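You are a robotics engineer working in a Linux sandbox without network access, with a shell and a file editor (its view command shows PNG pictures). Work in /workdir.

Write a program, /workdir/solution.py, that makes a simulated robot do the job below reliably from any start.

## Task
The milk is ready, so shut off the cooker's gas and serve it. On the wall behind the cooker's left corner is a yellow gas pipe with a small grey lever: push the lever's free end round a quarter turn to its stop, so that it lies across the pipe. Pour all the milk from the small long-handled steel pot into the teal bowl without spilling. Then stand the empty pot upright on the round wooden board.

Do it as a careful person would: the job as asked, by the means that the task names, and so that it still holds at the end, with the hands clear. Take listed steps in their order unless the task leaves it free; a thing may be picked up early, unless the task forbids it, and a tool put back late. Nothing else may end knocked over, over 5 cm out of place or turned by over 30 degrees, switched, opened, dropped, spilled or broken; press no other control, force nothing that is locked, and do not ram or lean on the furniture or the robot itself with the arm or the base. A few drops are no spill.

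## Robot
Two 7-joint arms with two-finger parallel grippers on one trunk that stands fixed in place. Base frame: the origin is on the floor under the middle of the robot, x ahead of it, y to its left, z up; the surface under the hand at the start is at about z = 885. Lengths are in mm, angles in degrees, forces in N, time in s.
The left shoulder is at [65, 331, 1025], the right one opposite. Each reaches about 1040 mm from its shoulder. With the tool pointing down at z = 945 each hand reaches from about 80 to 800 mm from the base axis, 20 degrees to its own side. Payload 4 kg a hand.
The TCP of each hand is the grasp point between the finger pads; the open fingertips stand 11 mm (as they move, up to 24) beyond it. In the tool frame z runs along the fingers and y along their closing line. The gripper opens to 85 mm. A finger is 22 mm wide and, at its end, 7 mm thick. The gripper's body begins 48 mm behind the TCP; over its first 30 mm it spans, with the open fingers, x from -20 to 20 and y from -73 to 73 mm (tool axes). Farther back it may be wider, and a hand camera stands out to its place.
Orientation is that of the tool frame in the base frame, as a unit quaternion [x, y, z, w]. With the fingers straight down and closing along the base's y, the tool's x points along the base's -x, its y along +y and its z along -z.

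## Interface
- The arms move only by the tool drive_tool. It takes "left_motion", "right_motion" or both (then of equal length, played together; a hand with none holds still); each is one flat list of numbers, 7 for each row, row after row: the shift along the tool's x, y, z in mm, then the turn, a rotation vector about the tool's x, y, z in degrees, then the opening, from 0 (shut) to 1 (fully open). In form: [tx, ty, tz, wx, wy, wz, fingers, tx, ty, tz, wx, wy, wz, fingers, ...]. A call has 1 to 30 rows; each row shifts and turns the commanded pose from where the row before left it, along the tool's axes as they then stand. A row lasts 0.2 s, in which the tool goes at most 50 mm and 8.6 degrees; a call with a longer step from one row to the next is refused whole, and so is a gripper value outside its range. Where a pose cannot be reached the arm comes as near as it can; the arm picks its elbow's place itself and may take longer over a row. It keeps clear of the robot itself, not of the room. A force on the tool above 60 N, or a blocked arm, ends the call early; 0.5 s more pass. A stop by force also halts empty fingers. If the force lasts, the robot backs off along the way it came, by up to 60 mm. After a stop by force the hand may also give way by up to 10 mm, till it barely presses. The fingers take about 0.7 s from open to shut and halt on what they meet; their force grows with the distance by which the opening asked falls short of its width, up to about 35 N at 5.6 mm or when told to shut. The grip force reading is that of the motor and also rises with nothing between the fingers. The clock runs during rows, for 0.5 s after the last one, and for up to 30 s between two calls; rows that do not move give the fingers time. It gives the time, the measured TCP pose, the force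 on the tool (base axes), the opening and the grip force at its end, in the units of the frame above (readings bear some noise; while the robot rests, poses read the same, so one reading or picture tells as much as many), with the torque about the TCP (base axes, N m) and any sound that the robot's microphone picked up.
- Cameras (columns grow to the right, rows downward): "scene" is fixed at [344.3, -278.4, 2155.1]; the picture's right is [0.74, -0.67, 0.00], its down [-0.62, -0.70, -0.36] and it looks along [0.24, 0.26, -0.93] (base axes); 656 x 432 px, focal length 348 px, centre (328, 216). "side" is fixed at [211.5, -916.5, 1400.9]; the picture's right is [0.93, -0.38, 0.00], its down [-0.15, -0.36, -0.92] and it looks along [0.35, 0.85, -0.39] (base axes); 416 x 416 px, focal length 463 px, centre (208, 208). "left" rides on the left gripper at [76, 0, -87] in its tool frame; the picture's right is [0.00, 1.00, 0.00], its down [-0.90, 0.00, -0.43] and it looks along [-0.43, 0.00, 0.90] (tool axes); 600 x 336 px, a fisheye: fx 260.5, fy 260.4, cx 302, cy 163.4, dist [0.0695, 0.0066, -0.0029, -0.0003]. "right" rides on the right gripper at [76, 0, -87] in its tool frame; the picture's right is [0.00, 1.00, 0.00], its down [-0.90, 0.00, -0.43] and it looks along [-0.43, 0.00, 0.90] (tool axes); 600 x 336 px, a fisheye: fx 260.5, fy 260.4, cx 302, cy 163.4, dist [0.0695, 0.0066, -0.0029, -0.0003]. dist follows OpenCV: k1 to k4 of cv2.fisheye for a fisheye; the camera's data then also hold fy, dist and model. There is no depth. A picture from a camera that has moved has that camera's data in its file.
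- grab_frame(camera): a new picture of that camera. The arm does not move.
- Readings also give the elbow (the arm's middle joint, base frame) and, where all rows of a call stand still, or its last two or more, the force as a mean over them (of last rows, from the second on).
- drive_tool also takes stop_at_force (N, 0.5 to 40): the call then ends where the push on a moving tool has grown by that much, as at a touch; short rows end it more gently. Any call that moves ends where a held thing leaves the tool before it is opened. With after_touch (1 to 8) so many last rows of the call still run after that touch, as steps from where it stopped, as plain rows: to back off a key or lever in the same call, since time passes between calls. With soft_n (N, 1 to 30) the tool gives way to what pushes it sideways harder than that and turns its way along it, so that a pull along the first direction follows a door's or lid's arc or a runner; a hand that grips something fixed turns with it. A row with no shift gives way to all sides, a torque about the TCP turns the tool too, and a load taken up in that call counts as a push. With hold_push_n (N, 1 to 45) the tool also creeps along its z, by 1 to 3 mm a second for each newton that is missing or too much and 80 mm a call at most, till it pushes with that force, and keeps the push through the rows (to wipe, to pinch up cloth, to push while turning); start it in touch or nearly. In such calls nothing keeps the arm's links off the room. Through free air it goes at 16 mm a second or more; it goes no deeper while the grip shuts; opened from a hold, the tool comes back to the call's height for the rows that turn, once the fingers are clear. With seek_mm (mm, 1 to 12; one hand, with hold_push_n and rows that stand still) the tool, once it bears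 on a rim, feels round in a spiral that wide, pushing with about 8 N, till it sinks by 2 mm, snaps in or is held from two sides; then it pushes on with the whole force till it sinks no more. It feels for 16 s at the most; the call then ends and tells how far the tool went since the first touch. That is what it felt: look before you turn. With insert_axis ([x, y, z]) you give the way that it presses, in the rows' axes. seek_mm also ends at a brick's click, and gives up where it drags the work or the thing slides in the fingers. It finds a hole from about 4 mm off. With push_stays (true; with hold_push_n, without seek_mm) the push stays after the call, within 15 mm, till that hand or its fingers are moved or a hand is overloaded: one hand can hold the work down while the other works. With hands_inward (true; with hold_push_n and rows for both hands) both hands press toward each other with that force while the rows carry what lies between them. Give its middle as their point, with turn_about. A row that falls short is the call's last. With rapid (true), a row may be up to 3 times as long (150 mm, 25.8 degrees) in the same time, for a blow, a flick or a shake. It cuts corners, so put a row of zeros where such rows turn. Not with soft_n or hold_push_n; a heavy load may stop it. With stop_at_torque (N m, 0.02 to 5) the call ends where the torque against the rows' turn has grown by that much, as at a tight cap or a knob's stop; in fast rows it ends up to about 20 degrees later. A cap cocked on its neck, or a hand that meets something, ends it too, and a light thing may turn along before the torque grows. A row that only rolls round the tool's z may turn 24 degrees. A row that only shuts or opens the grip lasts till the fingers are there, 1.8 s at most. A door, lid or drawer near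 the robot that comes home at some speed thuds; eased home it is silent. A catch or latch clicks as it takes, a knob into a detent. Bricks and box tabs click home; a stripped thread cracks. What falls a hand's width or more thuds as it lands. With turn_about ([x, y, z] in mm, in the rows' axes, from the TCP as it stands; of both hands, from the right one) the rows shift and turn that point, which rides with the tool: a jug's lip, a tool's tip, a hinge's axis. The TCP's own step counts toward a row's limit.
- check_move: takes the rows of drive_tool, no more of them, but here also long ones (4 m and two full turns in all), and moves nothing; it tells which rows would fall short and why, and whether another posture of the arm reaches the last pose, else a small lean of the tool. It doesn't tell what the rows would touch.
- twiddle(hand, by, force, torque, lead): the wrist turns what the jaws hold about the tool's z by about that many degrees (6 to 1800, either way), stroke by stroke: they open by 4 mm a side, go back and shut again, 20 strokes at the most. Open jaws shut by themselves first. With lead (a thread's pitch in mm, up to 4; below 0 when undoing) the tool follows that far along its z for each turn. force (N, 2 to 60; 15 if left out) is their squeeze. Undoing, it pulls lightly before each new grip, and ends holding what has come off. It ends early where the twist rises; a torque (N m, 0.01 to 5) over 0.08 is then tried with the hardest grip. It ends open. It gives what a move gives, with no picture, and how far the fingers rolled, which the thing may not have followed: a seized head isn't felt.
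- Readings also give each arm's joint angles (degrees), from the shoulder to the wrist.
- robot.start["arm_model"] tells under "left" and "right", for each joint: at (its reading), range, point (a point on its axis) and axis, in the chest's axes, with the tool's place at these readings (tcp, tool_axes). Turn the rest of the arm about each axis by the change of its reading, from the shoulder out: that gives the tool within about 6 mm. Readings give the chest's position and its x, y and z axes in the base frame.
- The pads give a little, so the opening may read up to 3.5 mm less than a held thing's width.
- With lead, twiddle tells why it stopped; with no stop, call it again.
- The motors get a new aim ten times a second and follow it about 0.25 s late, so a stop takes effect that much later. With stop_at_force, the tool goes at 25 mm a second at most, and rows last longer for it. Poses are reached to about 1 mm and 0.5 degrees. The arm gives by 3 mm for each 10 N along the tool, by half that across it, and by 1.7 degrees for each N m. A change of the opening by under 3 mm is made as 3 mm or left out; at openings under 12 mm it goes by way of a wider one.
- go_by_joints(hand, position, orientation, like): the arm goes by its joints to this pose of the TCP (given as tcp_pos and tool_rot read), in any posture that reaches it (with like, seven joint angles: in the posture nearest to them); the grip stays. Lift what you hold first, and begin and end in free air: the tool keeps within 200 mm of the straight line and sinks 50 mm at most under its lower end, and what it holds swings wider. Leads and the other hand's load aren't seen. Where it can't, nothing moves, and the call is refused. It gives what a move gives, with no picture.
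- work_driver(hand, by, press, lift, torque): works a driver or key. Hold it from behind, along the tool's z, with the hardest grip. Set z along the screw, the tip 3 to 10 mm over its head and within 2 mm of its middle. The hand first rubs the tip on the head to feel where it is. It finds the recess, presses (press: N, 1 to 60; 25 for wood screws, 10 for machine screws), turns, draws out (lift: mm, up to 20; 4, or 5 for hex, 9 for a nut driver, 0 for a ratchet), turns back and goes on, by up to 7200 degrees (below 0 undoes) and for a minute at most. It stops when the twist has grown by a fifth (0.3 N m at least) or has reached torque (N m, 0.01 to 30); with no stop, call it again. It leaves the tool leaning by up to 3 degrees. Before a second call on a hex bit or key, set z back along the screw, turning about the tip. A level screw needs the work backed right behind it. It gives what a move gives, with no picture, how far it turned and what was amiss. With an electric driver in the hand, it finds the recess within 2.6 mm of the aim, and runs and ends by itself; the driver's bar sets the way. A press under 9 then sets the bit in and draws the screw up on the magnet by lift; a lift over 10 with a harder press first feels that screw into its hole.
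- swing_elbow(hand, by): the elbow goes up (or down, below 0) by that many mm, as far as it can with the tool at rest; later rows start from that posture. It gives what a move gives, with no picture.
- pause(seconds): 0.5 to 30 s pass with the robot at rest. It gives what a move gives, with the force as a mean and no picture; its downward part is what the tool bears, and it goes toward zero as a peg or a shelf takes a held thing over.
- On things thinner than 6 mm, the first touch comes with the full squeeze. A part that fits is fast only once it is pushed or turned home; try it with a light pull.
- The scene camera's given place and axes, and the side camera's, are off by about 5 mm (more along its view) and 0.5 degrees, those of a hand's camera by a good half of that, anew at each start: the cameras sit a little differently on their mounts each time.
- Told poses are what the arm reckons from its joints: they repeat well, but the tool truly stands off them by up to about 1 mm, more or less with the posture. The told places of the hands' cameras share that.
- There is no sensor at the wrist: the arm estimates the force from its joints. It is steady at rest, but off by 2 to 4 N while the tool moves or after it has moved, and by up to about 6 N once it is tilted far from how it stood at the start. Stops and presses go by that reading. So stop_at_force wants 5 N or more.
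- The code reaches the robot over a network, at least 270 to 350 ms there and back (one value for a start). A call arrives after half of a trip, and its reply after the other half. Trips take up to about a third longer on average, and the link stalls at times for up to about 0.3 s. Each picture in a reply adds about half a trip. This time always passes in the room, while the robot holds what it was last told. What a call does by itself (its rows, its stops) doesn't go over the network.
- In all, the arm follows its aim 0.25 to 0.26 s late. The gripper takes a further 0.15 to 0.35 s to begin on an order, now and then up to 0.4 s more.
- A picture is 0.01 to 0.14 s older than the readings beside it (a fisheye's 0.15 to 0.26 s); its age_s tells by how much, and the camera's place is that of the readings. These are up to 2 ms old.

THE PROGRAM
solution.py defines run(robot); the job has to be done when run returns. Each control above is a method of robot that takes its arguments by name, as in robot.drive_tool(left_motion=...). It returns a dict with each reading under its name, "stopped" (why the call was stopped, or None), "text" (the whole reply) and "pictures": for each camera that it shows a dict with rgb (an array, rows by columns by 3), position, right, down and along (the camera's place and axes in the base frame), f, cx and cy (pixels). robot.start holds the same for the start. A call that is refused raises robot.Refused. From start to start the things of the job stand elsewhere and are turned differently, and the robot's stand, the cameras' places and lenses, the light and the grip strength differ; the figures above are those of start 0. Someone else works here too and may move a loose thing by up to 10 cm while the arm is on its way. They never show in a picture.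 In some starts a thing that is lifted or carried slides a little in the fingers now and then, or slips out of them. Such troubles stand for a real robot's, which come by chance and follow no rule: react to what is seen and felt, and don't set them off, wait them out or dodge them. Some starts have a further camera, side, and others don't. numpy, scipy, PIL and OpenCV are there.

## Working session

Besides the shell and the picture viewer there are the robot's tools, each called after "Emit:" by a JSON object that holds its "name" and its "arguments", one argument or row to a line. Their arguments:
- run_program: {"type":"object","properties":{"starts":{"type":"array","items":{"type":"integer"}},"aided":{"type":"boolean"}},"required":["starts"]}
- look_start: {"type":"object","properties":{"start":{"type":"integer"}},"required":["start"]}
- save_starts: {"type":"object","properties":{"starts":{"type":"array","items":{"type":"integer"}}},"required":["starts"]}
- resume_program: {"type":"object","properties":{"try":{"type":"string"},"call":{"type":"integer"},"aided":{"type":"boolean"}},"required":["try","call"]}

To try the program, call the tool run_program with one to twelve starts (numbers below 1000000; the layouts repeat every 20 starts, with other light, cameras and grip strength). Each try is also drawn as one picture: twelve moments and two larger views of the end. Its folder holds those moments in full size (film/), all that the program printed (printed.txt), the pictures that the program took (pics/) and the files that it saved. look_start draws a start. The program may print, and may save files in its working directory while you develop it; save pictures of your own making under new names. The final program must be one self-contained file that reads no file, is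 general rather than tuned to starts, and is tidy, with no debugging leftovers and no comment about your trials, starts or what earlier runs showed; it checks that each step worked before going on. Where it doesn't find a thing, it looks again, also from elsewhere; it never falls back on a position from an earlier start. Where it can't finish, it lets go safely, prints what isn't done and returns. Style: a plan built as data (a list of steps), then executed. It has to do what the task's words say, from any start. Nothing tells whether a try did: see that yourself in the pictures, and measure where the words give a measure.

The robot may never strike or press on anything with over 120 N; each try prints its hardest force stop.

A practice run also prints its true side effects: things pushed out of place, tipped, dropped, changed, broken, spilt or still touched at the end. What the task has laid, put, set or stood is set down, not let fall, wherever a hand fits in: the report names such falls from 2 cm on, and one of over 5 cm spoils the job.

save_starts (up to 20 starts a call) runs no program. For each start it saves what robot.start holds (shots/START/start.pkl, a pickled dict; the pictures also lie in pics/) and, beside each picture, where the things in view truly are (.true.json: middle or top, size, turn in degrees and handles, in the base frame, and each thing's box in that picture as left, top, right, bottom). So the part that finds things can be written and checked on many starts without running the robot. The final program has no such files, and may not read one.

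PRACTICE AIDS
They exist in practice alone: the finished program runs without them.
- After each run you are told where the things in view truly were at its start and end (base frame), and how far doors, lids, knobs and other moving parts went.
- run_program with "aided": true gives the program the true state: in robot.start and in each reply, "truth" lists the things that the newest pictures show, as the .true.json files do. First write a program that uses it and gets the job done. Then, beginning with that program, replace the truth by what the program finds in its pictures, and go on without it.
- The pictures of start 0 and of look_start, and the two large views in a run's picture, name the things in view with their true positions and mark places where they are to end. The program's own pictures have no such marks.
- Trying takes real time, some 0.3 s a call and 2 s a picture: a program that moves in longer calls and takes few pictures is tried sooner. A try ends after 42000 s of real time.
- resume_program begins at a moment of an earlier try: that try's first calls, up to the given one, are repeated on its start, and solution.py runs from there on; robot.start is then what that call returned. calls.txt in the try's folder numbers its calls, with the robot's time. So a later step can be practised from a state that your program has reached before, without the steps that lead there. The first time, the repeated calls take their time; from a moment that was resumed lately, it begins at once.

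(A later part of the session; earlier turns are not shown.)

View /workdir/out/o.png

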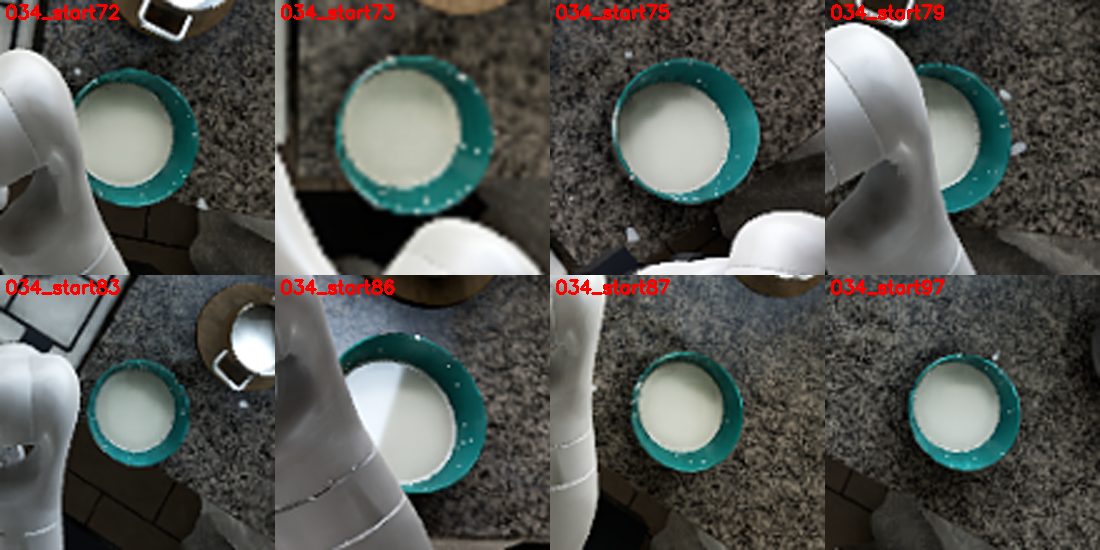

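```bash
cd /workdir; ls; ls dev; wc -l solution.py; cat dev/build.sh
```

```text
dev
out
pics
runs
shots
solution.py
start0
build.sh
common.py
devlog.py
dv.py
e1.py
e2.py
e3.py
e4.py
e5.py
e6.py
e7.py
e8.py
exp.sh
final_032.py
holds.sh
kin.py
lk.py
mk_pots.py
mk_sets.py
mock.py
old4
old5
p1_geometry.py
p2_arms.py
p3_vision.py
p3b_finders.py
p4_body.py
p5_job.py
resume.sh
room_probe.py
scores.sh
t_23.py
t_67.py
t_a.py
t_b.py
t_board.py
t_dbg.py
t_dirs.py
t_e4.py
t_f1.py
t_f2.py
t_f3.py
t_f4.py
t_f5.py
t_f6.py
t_f7.py
t_f8.py
t_g.py
t_hob.py
t_hob2.py
t_hold.py
t_ik.py
t_lean.py
t_milk.py
t_ov.py
t_plan.py
t_pot.py
t_pot2.py
t_pour.py
t_valveplan.py
t_wing.py
v_a.py
v_diff.py
v_end.py
v_exp.py
v_film.py
v_looks.py
v_ortho.py
v_pour.py
1206 solution.py
#!/bin/bash
# build.sh dev|final [outfile]
cd /workdir/dev; out=${2:-../solution.py}
P="p1_geometry.py p2_arms.py p3_vision.py p3b_finders.py p4_body.py p5_job.py"
if [ "$1" = dev ]; then cat $P devlog.py > $out; else cat $P | grep -v '#DEV' > $out; fi
python3 -c "import ast;ast.parse(open('$out').read())"; wc -l $out
```

```bash
cd /workdir; cat dev/p5_job.py
```

```text
# ---------------------------------------------------------------- poses for the lever and the pot

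# The left hand is rolled a little, so that the same corner of its shut fingers bears on the lever up to the stop.
PUSHERS = [pointing(16, 22) @ turn(Z, 18), pointing(22, 28) @ turn(Z, 22)]
FINGER_CORNER = np.array([-13.4, 12.5, 11.5])
VALVE_LOOKOUT = shift(-110, -25, 35)
LEVER_SHUT = 87.5
SEEN_AT_STOP, FELT_AT_STOP = 89.0, 92.0  # the fingers give, so the angle that they feel runs ahead

CARRY_Z = GRATE_Z + 60
HALF_OPEN, DRAW_BACK = 0.45, 110.0
LOOKOUT_IN_KITCHEN = shift(-170, -290, 1150) @ pointing(0, 45)

# A slow trickle runs down the pot's wall, so the pot is tipped briskly and low. Its lip starts far enough in from
# the bowl's rim (LIP_INSETS, by tilt) for its foot to be over the bowl too, and draws back as the stream grows.
POUR_TILTS = np.r_[0, 2, 6, 11, np.arange(17, 109, 6.5), 111, 112]
LIP_INSETS = {48: 78.0, 74: 52.0}
RIM_GAP, EMPTY_TILT = 10.0, 104.0

# The hand takes the pot's rim on one side; the milk leaves between the other side and the far handle.
Grasp = namedtuple("Grasp", "hold spout")
USUAL_GRASPS, STEEP_GRASPS = (
    [Grasp(turn(Z, flip + side * 20) @ shift(-4, -side * 50, 57) @ pointing(0, dip), flip + side * 65)
     for flip in (0, 180) for side in (-1, 1) for dip in dips] for dips in ((40, 55), (68, 82)))


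def behind_lever(valve, hand, angle, gap=0.0):
    """Tool pose in which the shut fingertips lie a gap behind the lever's free end."""
    touch = place(turn(X, angle), np.array([LEVER_X, LEVER_WIDTH / 2 + gap, LEVER_LENGTH - 10]))
    return valve @ shift(*touch) @ hand @ shift(*-FINGER_CORNER)


def lever_way(valve, angle):
    """The direction in which the lever's free end moves at an angle."""
    return -(valve @ turn(X, angle))[:3, 1]


def pots_apart(a, b):
    """How far any part of the pot moves from one pose to the other."""
    return np.linalg.norm(place(a, POT_HULL) - place(b, POT_HULL), axis=-1).max(-1)


def tipped(spout, tilt):
    """Pose of the pot that pours along x into a bowl at the origin, as low as clears the bowl's rim."""
    inset = np.interp(tilt, list(LIP_INSETS), list(LIP_INSETS.values()))
    pot = shift(inset - BOWL_RADIUS, 0, BOWL_TOP) @ turn(Y, tilt) @ shift(-POT_RADIUS, 0, -POT_HEIGHT) @ turn(Z, -spout)
    rises = np.arange(90, 5, -0.5)
    rim = place(np.linalg.inv(pot), ring(BOWL_RADIUS, BOWL_TOP, 90) - rises[:, None, None] * Z)
    gaps = np.min([part.distance(rim).min(1) for part in POT_PARTS], 0)
    return shift(z=rises[np.argmin(np.r_[gaps[:-1] > RIM_GAP, False])]) @ pot


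def pour_ways(grasp, tilts):
    """The pot's poses through the tilts, for each of a fan of directions in which it may pour."""
    poses = np.array([tipped(grasp.spout, tilt) for tilt in tilts])
    straight = grasp.spout - 180 * round(grasp.spout / 180)
    return np.array([turn(Z, straight + angle) @ poses for angle in range(-90, 81, 10)])


def standing_ways(grasp, height):
    """For each way round that the pot may stand at the origin: its poses above and on the spot, and one that
    stands for the hand's drawing back."""
    back = shift(*-DRAW_BACK * grasp.hold[:3, 2])
    poses = np.array([shift(z=CARRY_Z), shift(z=height), shift(z=height) @ back])
    return np.array([turn(Z, heading) @ poses for heading in range(-180, 180, 15)])


# ---------------------------------------------------------------- the job

class Job:
    """What is known of the things, and the actions of which the plan is made."""

    def __init__(self, robot):
        self.body = Body(robot)
        self.kitchen = self.valve = self.pusher = self.lever = self.pushed_to = None
        self.dishes, self.seen_from = {BOWL: None, BOARD: None}, {}
        self.pot = self.burner = self.grasp = self.hold = self.tipping = self.steepest = None
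        self.poured = False

    # ------------------------------------------------ knowing the room

    def obstacles(self):
        if self.kitchen is None:
            return []
        dishes = [Post(at, dish.profile[0][0] + 2, dish.profile[0][1])
                  for dish, at in self.dishes.items() if at is not None]
        board = self.kitchen[:3, 3] if self.dishes[BOARD] is None else self.dishes[BOARD]
        return furniture(self.kitchen) + dishes + [bottles(self.kitchen, board)]

    def easiest(self, side, ways, extra_cost=0):
        """The index of the way of tool poses that the arm follows best from where it is."""
        load = place(np.linalg.inv(self.hold), POT_HULL) if side == "right" and self.hold is not None else ()
        postures = np.tile(self.body.joints(side), (len(ways), 1))
        cost = self.body.planner(side, self.obstacles(), load).rehearse(postures, ways)[0] + extra_cost
        NOTE('easiest', cost.round())  #DEV
        if not np.isfinite(cost.min()):
            raise Trouble(f"the {side} arm has no free way on from here")
        return cost.argmin()

    def observe(self, *needed):
        """Look at the bowl, the board and the pot in the hand; gives the hand's view and the scene's."""
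        hand, scene = self.body.look("right"), self.body.look("scene")
        if self.hold is not None:
            self.check_hold(hand)
        for dish, expected in self.dishes.items():
            found = find_dish(dish, hand, scene, self.kitchen, expected)
            NOTE(dish.name, found, truth=dish.name)  #DEV
            if found is not None:
                self.dishes[dish], self.seen_from[dish] = found, self.body.tool("right")
            elif dish in needed:
                raise Trouble(f"the {dish.name} is not to be seen")
        return hand, scene

    def travel_right(self, posture):
        pot = [] if self.pot is None else [Post(self.pot[:3, 3], 60, self.pot[2, 3] + 70)]
        self.body.travel("right", posture, self.obstacles() + pot)

    def held_pot(self):
        return self.body.tool("right") @ np.linalg.inv(self.hold)

    def fingers_empty(self):
        return self.body.read("right", "grip_width") < 1.5

    def check_hold(self, view, must_see=True):
        """Make sure that the pot is in the fingers, and take in how it has slid."""
        if self.fingers_empty():
            raise Trouble("the pot is not in the fingers")
        hold = find_hold(view, self.body.tool("right"), self.hold)
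        if hold is None and must_see:
            raise Trouble("the pot is not seen in the fingers")
        self.hold = self.hold if hold is None else hold
        NOTE('held', place(self.held_pot(), 32.5 * Z), 'tilt', tilt_of(self.held_pot()).round(), 'slid', twist_between(self.grasp.hold, self.hold), 'sunk', (self.hold - self.grasp.hold)[2, 3].round(), truth='pot')  #DEV

    def find_cooker(self):
        in_scene = find_kitchen(self.body.look("scene"), height_doubt=8)
        guess = None if in_scene is None else upright(in_scene, 0)
        by_hand = find_kitchen(self.body.look("right"), guess)
        self.kitchen = guess if by_hand is None else by_hand
        if self.kitchen is None:
            raise Trouble("the cooker is not to be seen")
        if in_scene is not None:
            self.body.scene_correction = self.kitchen @ np.linalg.inv(in_scene)
        NOTE('kitchen', self.kitchen[:3, 3], heading_of(self.kitchen).round(1), by_hand is not None)  #DEV

    # ------------------------------------------------ the gas valve

    def face_valve(self):
        if self.pusher is not None:
            return
        valve, options = self.kitchen @ VALVE_IN_KITCHEN, []
        planner = self.body.planner("left", self.obstacles())
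        for hand in PUSHERS:
            way = [valve @ VALVE_LOOKOUT @ hand, behind_lever(valve, hand, 0, 11) @ shift(z=-35),
                   *[behind_lever(valve, hand, angle) for angle in (0, 30, 60, 90)], valve @ VALVE_LOOKOUT @ hand]
            options += [(cost, first, hand) for cost, first, _ in planner.entries(way, self.body.joints("left"))]
        if not options:
            raise Trouble("the valve is out of reach")
        _, posture, hand = min(options, key=lambda option: option[0])
        self.body.travel("left", posture, self.obstacles())
        self.pusher = hand

    def read_lever(self):
        view = self.body.look("left")
        valve = find_valve(view, self.kitchen @ VALVE_IN_KITCHEN)
        lever = None if valve is None else find_lever(view, valve)
        if lever is None:
            raise Trouble("the valve's lever is not to be seen")
        self.valve, self.lever = valve, lever
        NOTE('valve', valve[:3, 3], lever, truth='valve')  #DEV

    def lever_felt(self):
        """The lever's angle, judged by where the fingers that push it are."""
        angles = np.arange(-10.0, 101.0)
        arc = np.array([behind_lever(self.valve, self.pusher, angle) for angle in angles])
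        return angles[apart(arc, self.body.tool("left")).argmin()]

    def reach_lever(self):
        ready = behind_lever(self.valve, self.pusher, self.lever, 11)
        self.body.opening["left"] = 0.0
        self.body.glide("left", ready @ shift(z=-45))
        if self.body.feel("left", ready, 9, 4):
            raise Trouble("the fingers met something on their way behind the lever")
        return ready

    def leave_lever(self):
        self.pushed_to = self.lever_felt()
        NOTE('felt', self.pushed_to)  #DEV
        self.body.back_off("left", behind_lever(self.valve, self.pusher, self.pushed_to, 12))
        self.draw_back()
        self.read_lever()

    def draw_back(self):
        self.body.glide("left", self.valve @ VALVE_LOOKOUT @ self.pusher)
        self.body.grip("left", 1.0)

    def swing_lever(self):
        """Push in short strokes. The arm gives, mostly across the tool, so its aim has to lead the fingers."""
        aim, fingers = self.reach_lever(), self.pusher[:3, 2]
        for _ in range(16):
            angle, last = self.lever_felt(), aim
            onward = lever_way(self.valve, angle + 10)
            give = onward - 0.75 * fingers * (fingers @ onward)
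            lag = max(0, (last - self.body.tool("left"))[:3, 3] @ onward / (give @ onward))
            aim = shift(*give * lag) @ behind_lever(self.valve, self.pusher, angle + 10)
            if self.body.drive("left", [blend(last, aim, k / 3) for k in (1, 2, 3)], start=last) or angle > 85:
                break
        self.leave_lever()

    def seat_lever(self):
        """Press the lever home, unless it was both seen and felt to reach its stop."""
        if self.lever < SEEN_AT_STOP or self.pushed_to < FELT_AT_STOP:
            self.reach_lever()
            self.body.press("left", lever_way(self.valve, np.clip(65, self.lever + 3, self.lever + 20)), 45)
            self.leave_lever()

    def check_lever(self):
        if self.lever < LEVER_SHUT:
            raise Trouble(f"the lever stands at {self.lever:.0f} of 90 degrees")

    # ------------------------------------------------ taking the pot

    def locate_pot(self):
        """Search the cooker, the board and the counter, with a leaning toward where the pot last was."""
        views, cooker = self.observe(BOWL, BOARD), self.kitchen @ shift(z=GRATE_Z)
        places = [(cooker, 238), (shift(*self.dishes[BOARD]) @ shift(z=BOARD_TOP), 70),
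                  (self.kitchen @ shift(-20, -500, COUNTER_Z), 238)]

        def likelihood(found):
            is_bowl = np.linalg.norm((found[0][:3, 3] - self.dishes[BOWL])[:2]) < BOWL_RADIUS
            return found[1] - 2e-4 * apart(found[0], cooker if self.pot is None else self.pot) - is_bowl

        pot, score = max((find_pot(views, *where) for where in places), key=likelihood)
        NOTE('pot', pot[:3, 3], heading_of(pot).round(), score.round(2), 'tilt', tilt_of(pot).round(), truth='pot')  #DEV
        if score < 0.2:
            raise Trouble("the pot is not to be seen")
        self.pot = pot

    def confirm_pot(self, tolerance):
        """Look at the standing pot from close by: it has to be about where it was thought to be."""
        expected = self.pot
        pot, score = find_pot([self.body.look("right")], expected, 70)
        NOTE('pot close', pot[:3, 3], heading_of(pot).round(), score.round(2), 'tilt', tilt_of(pot).round(), truth='pot')  #DEV
        if score < 0.28:
            raise Trouble("the pot is not to be seen from close by")
        self.pot = pot
        if pots_apart(pot, expected) > tolerance:
            raise Trouble("the pot is not where it was")

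    def onward_cost(self, postures, grasp):
        """For each posture in which the pot has been lifted, the cost of the rest of the job.

        It is lower where the arm has room to make up for a pot that hangs askew in the fingers."""
        def cheapest(ways, hold):
            planner = self.body.planner("right", self.obstacles(), place(np.linalg.inv(hold), POT_HULL))
            tools = np.tile(ways @ hold, (len(postures), 1, 1, 1))
            return planner.rehearse(np.repeat(postures, len(ways), 0), tools)[0].reshape(len(postures), -1).min(1)

        standing = cheapest(shift(*self.dishes[BOARD]) @ standing_ways(grasp, BOARD_TOP), grasp.hold)
        if self.poured:
            return standing
        pours = shift(*self.dishes[BOWL]) @ pour_ways(grasp, (0, 40, 80, 115, 60, 0))
        straight, *askew = (cheapest(pours, grasp.hold @ turn(Y, -droop)) for droop in (0, 8, 16))
        return straight + np.minimum(askew, straight + 1500).mean(0) + np.minimum(standing, 3000)

    def grasp_options(self, grasps):
        """For the grasps with which the arm can do the rest: the cost, the posture to start from and the grasp."""
        body, options = self.body, []
        for grasp in grasps:
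            tool = self.pot @ grasp.hold
            way = [tool @ shift(z=-DRAW_BACK), tool, upright(self.pot, CARRY_Z) @ grasp.hold]
            points_back = tool[0, 2] < -0.3
            entries = [] if points_back else body.planner("right", self.obstacles()).entries(way, body.joints("right"))
            if not entries:
                continue
            cost, first, last = map(np.array, zip(*entries))
            cost += self.onward_cost(last, grasp)
            NOTE('grasp', grasp.spout, np.degrees(np.arcsin(-grasp.hold[2, 2])).round(), cost.min().round(), first[cost.argmin()].round())  #DEV
            options += [option for option in zip(cost, first, [grasp] * len(cost)) if np.isfinite(option[0])]
        return options

    def choose_grasp(self):
        options = self.grasp_options(USUAL_GRASPS) or self.grasp_options(STEEP_GRASPS)
        if not options:
            raise Trouble("the pot is out of reach")
        return min(options, key=lambda option: option[0])[1:]

    def take_pot(self):
        if self.hold is not None:
            return
        body = self.body
        self.locate_pot()
        posture, self.grasp = self.choose_grasp()
        self.travel_right(posture)
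        self.confirm_pot(50)
        body.opening["right"] = HALF_OPEN
        body.glide("right", self.pot @ self.grasp.hold @ shift(z=-DRAW_BACK))
        body.glide("right", self.pot @ self.grasp.hold @ shift(z=-50))
        self.confirm_pot(15)
        if self.burner is None:
            self.burner = self.pot
        if body.feel("right", self.pot @ self.grasp.hold, 8, 4):
            raise Trouble("the fingers met something on their way over the rim")
        body.grip("right", 0.0)
        self.hold = self.grasp.hold
        self.check_hold(body.look("right"))
        body.glide("right", upright(self.pot, CARRY_Z) @ self.grasp.hold, 10)

    def hover(self, dish, ways):
        """Bring the pot to the start of one of its ways over a dish, and give that way's index.

        The way is checked after each move, and chosen anew if the dish was moved or the pot slid."""
        self.observe()
        there = np.zeros(len(ways), bool)
        for _ in range(6):
            tools = shift(*self.dishes[dish]) @ ways @ self.hold
            best = self.easiest("right", tools, 400 * ~there)
            if there[best]:
                return best
            self.body.glide("right", tools[best, 0], 15, 3)
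            self.observe()
            if apart(self.seen_from[dish], tools[best, 0]) > 120:
                raise Trouble(f"the {dish.name} has not been seen from close by")
            there = pots_apart(shift(*self.dishes[dish]) @ ways[:, 0], self.held_pot()) < 16
        raise Trouble(f"the pot does not come to rest over the {dish.name}")

    # ------------------------------------------------ pouring

    def carry_to_bowl(self):
        ways = pour_ways(self.grasp, POUR_TILTS)
        outline = np.concatenate([shift(z=12) @ ways[:, :1], ways[:, [8, 14, -1, 10, 0]]], 1)
        self.tipping = ways[self.hover(BOWL, outline)]

    def pour(self):
        body, poses = self.body, shift(*self.dishes[BOWL]) @ self.tipping
        body.glide("right", poses[0] @ self.hold, 6, 2)
        body.follow("right", poses[1:] @ self.hold)
        self.check_hold(body.look("right"), must_see=False)
        if tilt_of(self.held_pot()) < EMPTY_TILT + 3:
            body.glide("right", poses[-1] @ self.hold)
            self.check_hold(body.look("right"), must_see=False)
        self.steepest = tilt_of(self.held_pot())
        body.call("pause", seconds=2)
        body.glide("right", shift(z=8) @ poses[-1] @ self.hold)
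        body.follow("right", shift(z=8) @ poses[-2::-1] @ self.hold)

    def check_pour(self):
        if self.steepest < EMPTY_TILT:
            raise Trouble(f"the pot was tipped by only {self.steepest:.0f} degrees")
        if shows_milk(self.observe()[1], self.dishes[BOWL]) is False:
            raise Trouble("the bowl is still empty")
        self.poured = True

    def check_bowl(self):
        """The pot hides much of the bowl while it pours, so the milk is looked for again once the pot is away."""
        if not any(shows_milk(view, self.dishes[BOWL]) for view in self.observe(BOWL)):
            raise Trouble("the milk is not to be seen in the bowl")

    # ------------------------------------------------ standing the pot on the board

    def carry_to_board(self):
        ways = standing_ways(self.grasp, BOARD_TOP)
        best = self.hover(BOARD, ways)
        self.pot = shift(*self.dishes[BOARD]) @ ways[best, 1]

    def set_down(self):
        """Lower the pot to where it is to stand, feel it touch, let go and draw back."""
        body = self.body
        body.glide("right", shift(z=30) @ self.pot @ self.hold, 10, 3)
        self.check_hold(body.look("right"), must_see=False)
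        body.glide("right", shift(z=14) @ self.pot @ self.hold, 6, 2)
        for _ in range(3):
            touched = body.feel("right", shift(z=-12) @ self.pot @ self.hold, 6, 1.5)
            self.check_hold(body.look("right"), must_see=False)
            if touched and self.held_pot()[2, 3] < self.pot[2, 3] + 6:
                break
        if not touched:
            raise Trouble("nothing bears the pot")
        self.let_go()

    def let_go(self):
        self.hold = None
        self.body.grip("right", HALF_OPEN)
        self.body.glide("right", self.body.tool("right") @ shift(z=-DRAW_BACK))
        self.body.grip("right", 1.0)

    def check_pot(self):
        self.confirm_pot(50)
        self.observe(BOARD)
        off = np.linalg.norm((self.pot[:3, 3] - self.dishes[BOARD])[:2])
        if off > BOARD_RADIUS - POT_RADIUS or tilt_of(self.pot) > 8:
            raise Trouble(f"the pot is {off:.0f} mm off the board's middle, leaning by {tilt_of(self.pot):.0f} degrees")

    # ------------------------------------------------ after a trouble

    def step_aside(self, side, tool, reach):
        """Go to a pose and from there a random way aside, to see things from elsewhere."""
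        ways = [[tool, shift(*offset) @ tool] for offset in RANDOM.permutation(ring(reach, 0, 12))[:5]]
        for pose in ways[self.easiest(side, ways)]:
            self.body.glide(side, pose, 12, 3)

    def free_left(self):
        if self.body.opening["left"] < 1:
            self.draw_back()
        elif self.pusher is not None and self.lever is None:
            self.step_aside("left", self.body.tool("left"), 30)

    def free_right(self):
        """Draw back fingers that hold nothing."""
        if self.hold is not None and self.fingers_empty():
            self.pot, self.hold = self.held_pot(), None
        if self.hold is None and self.body.opening["right"] < 1:
            self.let_go()

    def look_elsewhere(self):
        body = self.body
        if self.hold is not None:
            self.step_aside("right", upright(self.held_pot(), CARRY_Z + 20) @ self.hold, 90)
        elif self.kitchen is None:
            self.step_aside("right", body.tool("right"), 90)
        else:
            lookout = shift(*RANDOM.choice(ring(70, 0, 12))) @ self.kitchen @ LOOKOUT_IN_KITCHEN
            entries = body.planner("right", self.obstacles()).entries([lookout], body.joints("right"))
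            if entries:
                self.travel_right(entries[0][1])
            body.grip("right", 1.0)

    def put_back(self):
        """Stand a pot that is still held where it was first taken, turned the same way if the arm can."""
        if self.hold is not None:
            ways = shift(*self.burner[:2, 3]) @ standing_ways(self.grasp, self.burner[2, 3])
            turned = np.linalg.norm(twist_between(self.burner, ways[:, 1]), axis=1)
            above, self.pot, _ = ways[self.easiest("right", ways @ self.hold, 20 * turned)]
            self.body.glide("right", above @ self.hold, 15, 3)
            self.set_down()


# ---------------------------------------------------------------- the plan

# A step whose actions fail is tried again after each of its remedies.
Step = namedtuple("Step", "aim actions remedies")
LOOK_AGAIN = [Job.free_right, Job.look_elsewhere]
TAKE_AFRESH = [Job.free_right, Job.put_back, Job.free_right, Job.look_elsewhere]
GIVE_UP = [Job.free_left, Job.free_right, Job.put_back, Job.put_back, Job.free_right]
PLAN = [
    Step("find the cooker", [Job.find_cooker], [LOOK_AGAIN] * 5),
    Step("shut the gas valve", [Job.face_valve, Job.read_lever, Job.swing_lever, Job.seat_lever, Job.check_lever],
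         [[Job.free_left]] * 5),
    Step("pour the milk into the bowl", [Job.take_pot, Job.carry_to_bowl, Job.pour, Job.check_pour],
         [LOOK_AGAIN, TAKE_AFRESH] * 4),
    Step("stand the pot on the board", [Job.take_pot, Job.carry_to_board, Job.set_down, Job.check_pot],
         [LOOK_AGAIN, LOOK_AGAIN, TAKE_AFRESH] * 3),
    Step("see the milk in the bowl", [Job.check_bowl], [LOOK_AGAIN] * 4),
]


def attempt(job, actions):
    """Do the actions in turn; true if all of them worked."""
    try:
        for action in actions:
            NOTE('>>', action.__name__)  #DEV
            action(job)
    except Trouble as trouble:
        print(f"  trouble: {trouble}")
        NOTE('TROUBLE', trouble)  #DEV
        return False
    return True


def run(robot):
    job = Job(robot)
    for number, step in enumerate(PLAN):
        for remedy in [*step.remedies, GIVE_UP]:
            if attempt(job, step.actions):
                print(f"done: {step.aim}")
                break
            for action in remedy:
                attempt(job, [action])
        else:
            print("not done: " + "; ".join(left.aim for left in PLAN[number:]))
            return
```

```bash
cd /workdir; cat dev/p1_geometry.py dev/p2_arms.py
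```

```text
"""Shut the cooker's gas valve, pour the milk into the teal bowl and stand the pot on the board.

The left hand pushes the lever; the right hand carries the pot by its rim. Lengths are in mm, angles in
degrees, and poses are 4 x 4 matrices in the robot's base frame unless a name says otherwise.
"""
from collections import namedtuple

import cv2
import numpy as np
from scipy import ndimage
from scipy.optimize import minimize
from scipy.spatial.transform import Rotation

X, Y, Z = np.eye(3)
RANDOM = np.random.default_rng(0)


class Trouble(Exception):
    """A step did not work."""


# ---------------------------------------------------------------- geometry

def shift(x=0.0, y=0.0, z=0.0):
    pose = np.eye(4)
    pose[:3, 3] = x, y, z
    return pose


def turn(axis, degrees):
    pose = np.eye(4)
    pose[:3, :3] = Rotation.from_rotvec(np.multiply(axis, degrees), degrees=True).as_matrix()
    return pose


def place(pose, points):
    return np.asarray(points, float) @ np.swapaxes(pose[..., :3, :3], -1, -2) + (
        pose[..., None, :3, 3] if np.ndim(points) > 1 else pose[..., :3, 3])


def heading_of(pose):
    return np.degrees(np.arctan2(pose[1, 0] - pose[0, 1], pose[0, 0] + pose[1, 1]))


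def tilt_of(pose):
    return np.degrees(np.arccos(np.clip(pose[2, 2], -1, 1)))


def upright(pose, z):
    return shift(*pose[:2, 3], z) @ turn(Z, heading_of(pose))


def apart(a, b):
    return np.linalg.norm(a[..., :3, 3] - b[..., :3, 3], axis=-1)


def pointing(heading, dip):
    """Tool whose fingers point along a heading and dip below level, with the camera on top."""
    return turn(Z, heading) @ turn(Y, dip + 90) @ turn(Z, 180)


def twist_between(a, b):
    return Rotation.from_matrix(np.swapaxes(a[..., :3, :3], -1, -2) @ b[..., :3, :3]).as_rotvec(degrees=True)


def blend(a, b, share):
    """The pose a share of the way from a to b; either may be a stack of poses."""
    pose = a + (b - a) * share
    pose[..., :3, :3] = a[..., :3, :3] @ Rotation.from_rotvec(twist_between(a, b) * share, degrees=True).as_matrix()
    return pose


def steps_between(a, b, step, swing):
    angle = np.linalg.norm(twist_between(a, b), axis=-1).max()
    return max(1, int(np.ceil(max(apart(a, b).max() / step, angle / swing))))


def ring(radius, z, count):
    angles = np.linspace(0, 2 * np.pi, count, endpoint=False)
    return np.column_stack([radius * np.cos(angles), radius * np.sin(angles), np.full(count, z)])


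def distances(a, b):
    square = (a * a).sum(-1)[..., None] + (b * b).sum(-1)[..., None, :] - 2 * a @ np.swapaxes(b, -1, -2)
    return np.sqrt(np.maximum(square, 0))


class Box:
    def __init__(self, low, high, frame=np.eye(4)):
        self.half = np.subtract(high, low) / 2
        self.inverse = np.linalg.inv(frame @ shift(*(low + self.half)))

    def distance(self, points):
        excess = np.abs(place(self.inverse, points)) - self.half
        return np.linalg.norm(np.maximum(excess, 0), axis=-1) + np.minimum(excess.max(-1), 0)


class Post:
    """An upright cylinder that stands on the x-y plane."""

    def __init__(self, centre, radius, top):
        self.centre, self.radius, self.top = np.array(centre[:2]), radius, top

    def distance(self, points):
        out = np.linalg.norm(points[..., :2] - self.centre, axis=-1) - self.radius
        over = np.maximum(points[..., 2] - self.top, -points[..., 2])
        return np.hypot(np.maximum(out, 0), np.maximum(over, 0)) + np.minimum(np.maximum(out, over), 0)


# ---------------------------------------------------------------- shapes of the things

COUNTER_Z, GRATE_Z = 890.0, 915.0
BOWL_RADIUS, BOWL_TOP = 72.5, COUNTER_Z + 63
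BOARD_RADIUS, BOARD_TOP = 80.0, COUNTER_Z + 16

# The pot's frame lies in the middle of its foot, with x along the handles.
POT_RADIUS, POT_HEIGHT = 52.0, 65.0
HANDLE_Z, HANDLE_WIDTH, HANDLE_END = 54.0, 55.0, 86.0
POT_HULL = np.vstack([ring(POT_RADIUS, 0, 12), ring(POT_RADIUS, POT_HEIGHT, 12),
                      [[x * HANDLE_END, y * HANDLE_WIDTH / 2, HANDLE_Z] for x in (-1, 1) for y in (-1, 1)]])
POT_PARTS = [Post((0, 0), POT_RADIUS, POT_HEIGHT),
             Box((-HANDLE_END, -HANDLE_WIDTH / 2, HANDLE_Z - 3), (HANDLE_END, HANDLE_WIDTH / 2, HANDLE_Z + 3))]

# The valve's frame lies on its pivot, with x into the wall; the lever shuts from up (0) toward -y (90).
LEVER_X, LEVER_WIDTH, LEVER_LENGTH = -24.0, 14.0, 65.0

# The kitchen's frame lies on the floor under the middle of the cooker's grates, with x toward the wall.
VALVE_IN_KITCHEN = shift(276, 415, 1020)
DOOR_IN_KITCHEN = shift(268, 546, 0) @ turn(Z, 6)


def furniture(kitchen):
    fixed = [((290, -1600, 0), (700, 527, 2600)),          # wall
             ((-295, -1600, 0), (290, 407, COUNTER_Z)),    # counter
             ((-348, -278, 0), (290, 285, GRATE_Z)),       # cooker with its knobs and rail
             ((240, -278, 0), (290, 285, 945)),            # its back ledge
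             ((-138, 37, 900), (-88, 217, 1093)),          # kettle's spout and handle
             ((-130, -850, 890), (210, -640, 1010)),       # room for the basket
             ((-143, -1300, 1000), (290, -753, 2600)),     # boiler
             ((-2000, -1600, 0), (290, -708, COUNTER_Z)),  # side counter
             ((-2000, -1600, 0), (290, -1000, 1000)),      # room for the things on it
             ((-2000, -2000, 0), (290, -1180, 2600)),      # side wall with the tap
             ((-2000, 1100, 0), (700, 2000, 2600)),        # chairs and the other door leaf
             ((-2000, -2000, 2250), (700, 2000, 2600))]    # ceiling
    door = [((-697, -22, 0), (0, 22, 2100)), ((-680, -85, 900), (-505, 85, 960)), ((-665, -70, 960), (-635, 70, 1110))]
    kettle = Post(place(kitchen, np.array([-113, 148, 0])), 82, 1025)
    return [Box(*box, kitchen) for box in fixed] + [Box(*box, kitchen @ DOOR_IN_KITCHEN) for box in door] + [kettle]


def bottles(kitchen, board):
    """The room behind the board, where the bottles stand."""
    front = np.clip(place(np.linalg.inv(kitchen), board)[0] + 110, 50, 250)
    return Box((front, -700, COUNTER_Z), (290, -445, 1125), kitchen)


# ---------------------------------------------------------------- arm model and path planning

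TRUNK = [Box((-95, -470, 600), (160, 470, 742)), Box((-100, -42, 740), (-15, 42, 1500)),
         Box((-95, -125, 1400), (105, 125, 1620))]
SHOULDERS = [Post((60, 330), 55, 1075), Post((60, -330), 55, 1075)]

# Balls that cover the arm: (share of the link, radius), and for the hand (x, y, z, radius) in the tool's frame.
UPPER_ARM = np.array([[0.3, 55], [0.45, 52], [0.6, 52], [0.73, 55], [0.86, 62], [1.0, 72]])
FOREARM = np.array([[0.2, 60], [0.4, 50], [0.6, 48], [0.8, 54], [1.0, 60]])
HAND = np.array([[0, 0, -250, 50], [0, 0, -200, 48], [0, 0, -155, 48], [0, 0, -110, 46], [58, -25, -165, 28],
                 [58, 25, -165, 28], [76, 0, -92, 30], [-50, 0, -105, 28], [0, -45, -68, 30], [0, 45, -68, 30],
                 [0, -40, -30, 20], [0, 40, -30, 20], [0, 0, -5, 14]], float)
JOINT_WEIGHT = np.array([1, 1.3, 0.9, 1, 0.6, 0.6, 0.35])
JOINT_SPARE = np.array([42, 35, 42, 20, 42, 25, 42])
LONGEST_LEG = 22.0  # go_by_joints keeps to the posture asked for only over short legs


class Arm:
    """Kinematics of one arm, for stacks of postures."""

    def __init__(self, start, side):
        model = start["arm_model"][side]
        chest, chest_axes = np.array(start["chest position"]), np.array(start["chest axes"])
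        self.rest = np.array(model["at"])
        self.low, self.high = np.array(model["range"]).T
        self.points = chest + np.array(model["point"]) @ chest_axes
        self.axes = np.array(model["axis"]) @ chest_axes
        self.axes /= np.linalg.norm(self.axes, axis=1, keepdims=True)
        self.tool = shift(*(chest + np.array(model["tcp"]) @ chest_axes))
        self.tool[:3, :3] = Rotation.from_matrix((np.array(model["tool_axes"]) @ chest_axes).T).as_matrix()

    def chain(self, q):
        """Points and axes of the joints, and the tool's pose."""
        q = np.atleast_2d(q)
        moved, points, axes = np.tile(np.eye(4), (len(q), 1, 1)), [], []
        for angle, point, axis in zip(np.radians(q - self.rest).T[..., None, None], self.points, self.axes):
            points.append(place(moved, point))
            axes.append(moved[:, :3, :3] @ axis)
            cross = np.cross(np.eye(3), axis)
            spin = np.eye(3) + np.sin(angle) * cross + (1 - np.cos(angle)) * (cross @ cross)
            moved[:, :3, :3] = moved[:, :3, :3] @ spin
            moved[:, :3, 3] = points[-1] - moved[:, :3, :3] @ point
        return np.stack(points, 1), np.stack(axes, 1), moved @ self.tool

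    def solve(self, pose, q, rounds):
        """Least-motion inverse kinematics from the postures q, and which of them arrived."""
        for _ in range(rounds):
            points, axes, tool = self.chain(q)
            spin = Rotation.from_matrix(pose[..., :3, :3] @ tool[:, :3, :3].transpose(0, 2, 1)).as_rotvec()
            miss = np.hstack([pose[..., :3, 3] - tool[:, :3, 3], 200 * spin])
            jacobian = np.concatenate([np.cross(axes, tool[:, None, :3, 3] - points), 200 * axes], 2)
            damped = jacobian.transpose(0, 2, 1) @ jacobian + 100 * np.eye(6)
            step = (jacobian @ np.linalg.solve(damped, miss[..., None]))[..., 0]
            step *= np.minimum(1, 0.4 / (np.abs(step).max(1, keepdims=True) + 1e-9))
            q = np.clip(q + np.degrees(step), self.low + 4, self.high - 4)
        return q, np.linalg.norm(miss, axis=1) < 1.5

    def balls(self, q, hand=HAND):
        points, _, tool = self.chain(q)
        shoulder, elbow, wrist = points[:, 1:2], points[:, 3:4], points[:, 5:6]
        centres = [shoulder + (elbow - shoulder) * UPPER_ARM[:, :1], elbow + (wrist - elbow) * FOREARM[:, :1],
                   place(tool, hand[:, :3])]
        return np.concatenate(centres, 1), np.r_[UPPER_ARM[:, 1], FOREARM[:, 1], hand[:, 3]]


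def joint_line(a, b, step=2.0):
    return np.linspace(a, b, int(np.abs(b - a).max() / step) + 2)


class Planner:
    """Keeps one arm, and what it carries, clear of the room and of the rest of the robot."""

    def __init__(self, arm, obstacles, other_arm, load=()):
        self.arm, self.obstacles, self.other_arm = arm, obstacles + TRUNK, other_arm
        self.hand = np.vstack([HAND] + [[*point, 0] for point in load])

    def gaps(self, q):
        """Free room round each ball of each posture."""
        centres, radii = self.arm.balls(q, self.hand)
        upper, hand = len(UPPER_ARM) - 1, len(UPPER_ARM) + len(FOREARM) + 1
        gap = np.min([thing.distance(centres) for thing in self.obstacles], 0)
        gap = np.minimum(gap, (distances(centres, self.other_arm[0]) - self.other_arm[1]).min(-1))
        for shoulder in SHOULDERS:
            gap[:, upper:] = np.minimum(gap[:, upper:], shoulder.distance(centres[:, upper:]))
        to_upper_arm = distances(centres[:, hand:], centres[:, :upper]) - radii[:upper]
        gap[:, hand:] = np.minimum(gap[:, hand:], to_upper_arm.min(-1))
        return gap - radii

    def clearance(self, q):
        return self.gaps(q).min(1)

    def rehearse(self, q, ways):
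        """Follow each way (a list of poses) from its posture as drive_tool would: its cost and last posture."""
        ways, last = np.asarray(ways), self.arm.chain(q)[2]
        arrived, tightest, spare, motion = True, np.inf, np.inf, 0
        for pose in np.swapaxes(ways, 0, 1):
            count = steps_between(last, pose, 30, 7)
            for k in range(1, count + 1):
                before = q
                q, there = self.arm.solve(blend(last, pose, k / count), q, 4)
                arrived = arrived & there
                tightest = np.minimum(tightest, self.gaps(q))
                spare = np.minimum(spare, np.minimum(q - self.arm.low, self.arm.high - q))
                motion = motion + np.abs(q - before).max(1)
            last = pose
        arm_and_hand = len(UPPER_ARM) + len(FOREARM) + len(HAND)
        comfort = np.where(np.arange(tightest.shape[1]) < arm_and_hand, 75, 30)
        cost = (np.maximum(comfort - tightest, 0) ** 2).sum(1) / 10
        cost += (np.maximum(JOINT_SPARE - spare, 0) ** 2).sum(1) / 3
        safe = arrived & (tightest[:, :arm_and_hand].min(1) > 3) & (tightest.min(1) > -8)
        return np.where(safe, cost + motion, np.inf), q

    def entries(self, way, now):
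        """The best few postures from which to follow a way: their costs, and the first and last postures."""
        q, arrived = self.arm.solve(way[0], RANDOM.uniform(self.arm.low, self.arm.high, (200, 7)) * 0.8, 50)
        q = q[arrived & (self.clearance(q) > 0)]
        if not len(q):
            return []
        q = q[np.unique(np.round(q[:, :3] / 12), axis=0, return_index=True)[1]]
        cost, last = self.rehearse(q, [way])
        cost += 0.4 * np.linalg.norm((q - now) * JOINT_WEIGHT, axis=1)
        return [(cost[k], q[k], last[k]) for k in np.argsort(cost)[:16] if np.isfinite(cost[k])]

    def crowding(self, q, comfort):
        probes = np.atleast_2d(q)[:, None] + np.vstack([np.zeros(7), 0.2 * np.eye(7)])
        crowd = (np.maximum(comfort - self.gaps(probes.reshape(-1, 7)), 0) ** 3).sum(1).reshape(-1, 8) / 400
        return crowd[:, 0].sum(), (crowd[:, 1:] - crowd[:, :1]) / 0.2

    def escape(self, q, wanted=45.0):
        """A nearby posture that has backed straight away from whatever is close."""
        for _ in range(40):
            if self.clearance(q)[0] >= wanted:
                break
            slope = self.crowding(q, wanted + 10)[1][0] / JOINT_WEIGHT ** 2
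            q = np.clip(q - 0.5 * slope / np.abs(slope).max(), self.arm.low + 1, self.arm.high - 1)
        return q

    def search(self, a, b, margin):
        """A free path of postures from a to b, by two random trees that grow toward each other."""
        def free_part(p, q):
            line = joint_line(p, q)
            return line[:np.argmin(np.r_[self.clearance(line) >= margin, False])]

        def grow(tree, goal, reach):
            branch = min(tree, key=lambda path: np.sum(((path[-1] - goal) * JOINT_WEIGHT) ** 2))
            onward = goal - branch[-1]
            part = free_part(branch[-1], branch[-1] + onward * min(1, reach / (np.abs(onward).max() + 1e-9)))
            if len(part) > 1:
                tree.append(branch + [part[-1]])
            return tree[-1][-1]

        trees = [[a]], [[b]]
        for k in range(3000):
            new = grow(trees[k % 2], RANDOM.uniform(self.arm.low + 15, self.arm.high - 15), 40)
            if np.allclose(grow(trees[1 - k % 2], new, 400), new):
                break
        else:
            raise Trouble("there is no free way for the arm")
        path = trees[0][-1] + trees[1][-1][-2::-1]
        for _ in range(80):
            path = np.vstack([joint_line(p, q, 6)[:-1] for p, q in zip(path, path[1:])] + [b])
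            i, j = np.sort(RANDOM.choice(len(path), 2, replace=False))
            part = free_part(path[i], path[j])
            if len(part) and np.allclose(part[-1], path[j]):
                path = np.vstack([path[:i + 1], path[j:]])
        return path

    def relax(self, path, count=36):
        """Pull a path taut while pushing it away from obstacles."""
        run = np.r_[0, np.cumsum(np.linalg.norm(np.diff(path, axis=0) * JOINT_WEIGHT, axis=1))]
        even = np.column_stack([np.interp(np.linspace(0, run[-1], count), run, joint) for joint in path.T])

        def cost(inner):
            crowd, slope = self.crowding(inner.reshape(-1, 7), 75)
            step = np.diff(np.vstack([path[0], inner.reshape(-1, 7), path[-1]]), axis=0) * JOINT_WEIGHT
            return crowd + 2 * (step ** 2).sum(), (slope + 4 * (step[:-1] - step[1:]) * JOINT_WEIGHT).ravel()

        bounds = list(zip(self.arm.low + 4, self.arm.high - 4)) * (count - 2)
        best = minimize(cost, even[1:-1].ravel(), jac=True, method="L-BFGS-B", bounds=bounds, options={"maxiter": 80})
        return np.vstack([path[0], best.x.reshape(-1, 7), path[-1]])

    def corners(self, path):
        """The postures of a path that join it in short legs and keep its clearance."""
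        path = np.vstack([joint_line(p, q, 4)[:-1] for p, q in zip(path, path[1:])] + [path[-1]])
        gap, found, i = self.clearance(path), [], 0
        while i < len(path) - 1:
            for j in range(len(path) - 1, i, -1):
                short = np.abs(path[j] - path[i]).max() <= LONGEST_LEG
                if short and self.clearance(joint_line(path[i], path[j])).min() > min(gap[i:j + 1].min(), 55) - 4:
                    break
            found.append(path[j])
            i = j
        return found

    def route(self, a, b):
        """Postures that lead from a to b."""
        def worst(path):
            return min(self.clearance(joint_line(p, q)).min() for p, q in zip(path, path[1:]))

        if worst([a, b]) >= min(50, self.clearance(np.array([a, b])).min() - 1):
            return self.corners([a, b])
        ends = np.array([self.escape(a), self.escape(b)])
        rough = self.search(*ends, min(28, self.clearance(ends).min() - 2))
        return self.corners([a, *max(self.relax(rough), rough, key=worst), b])
```

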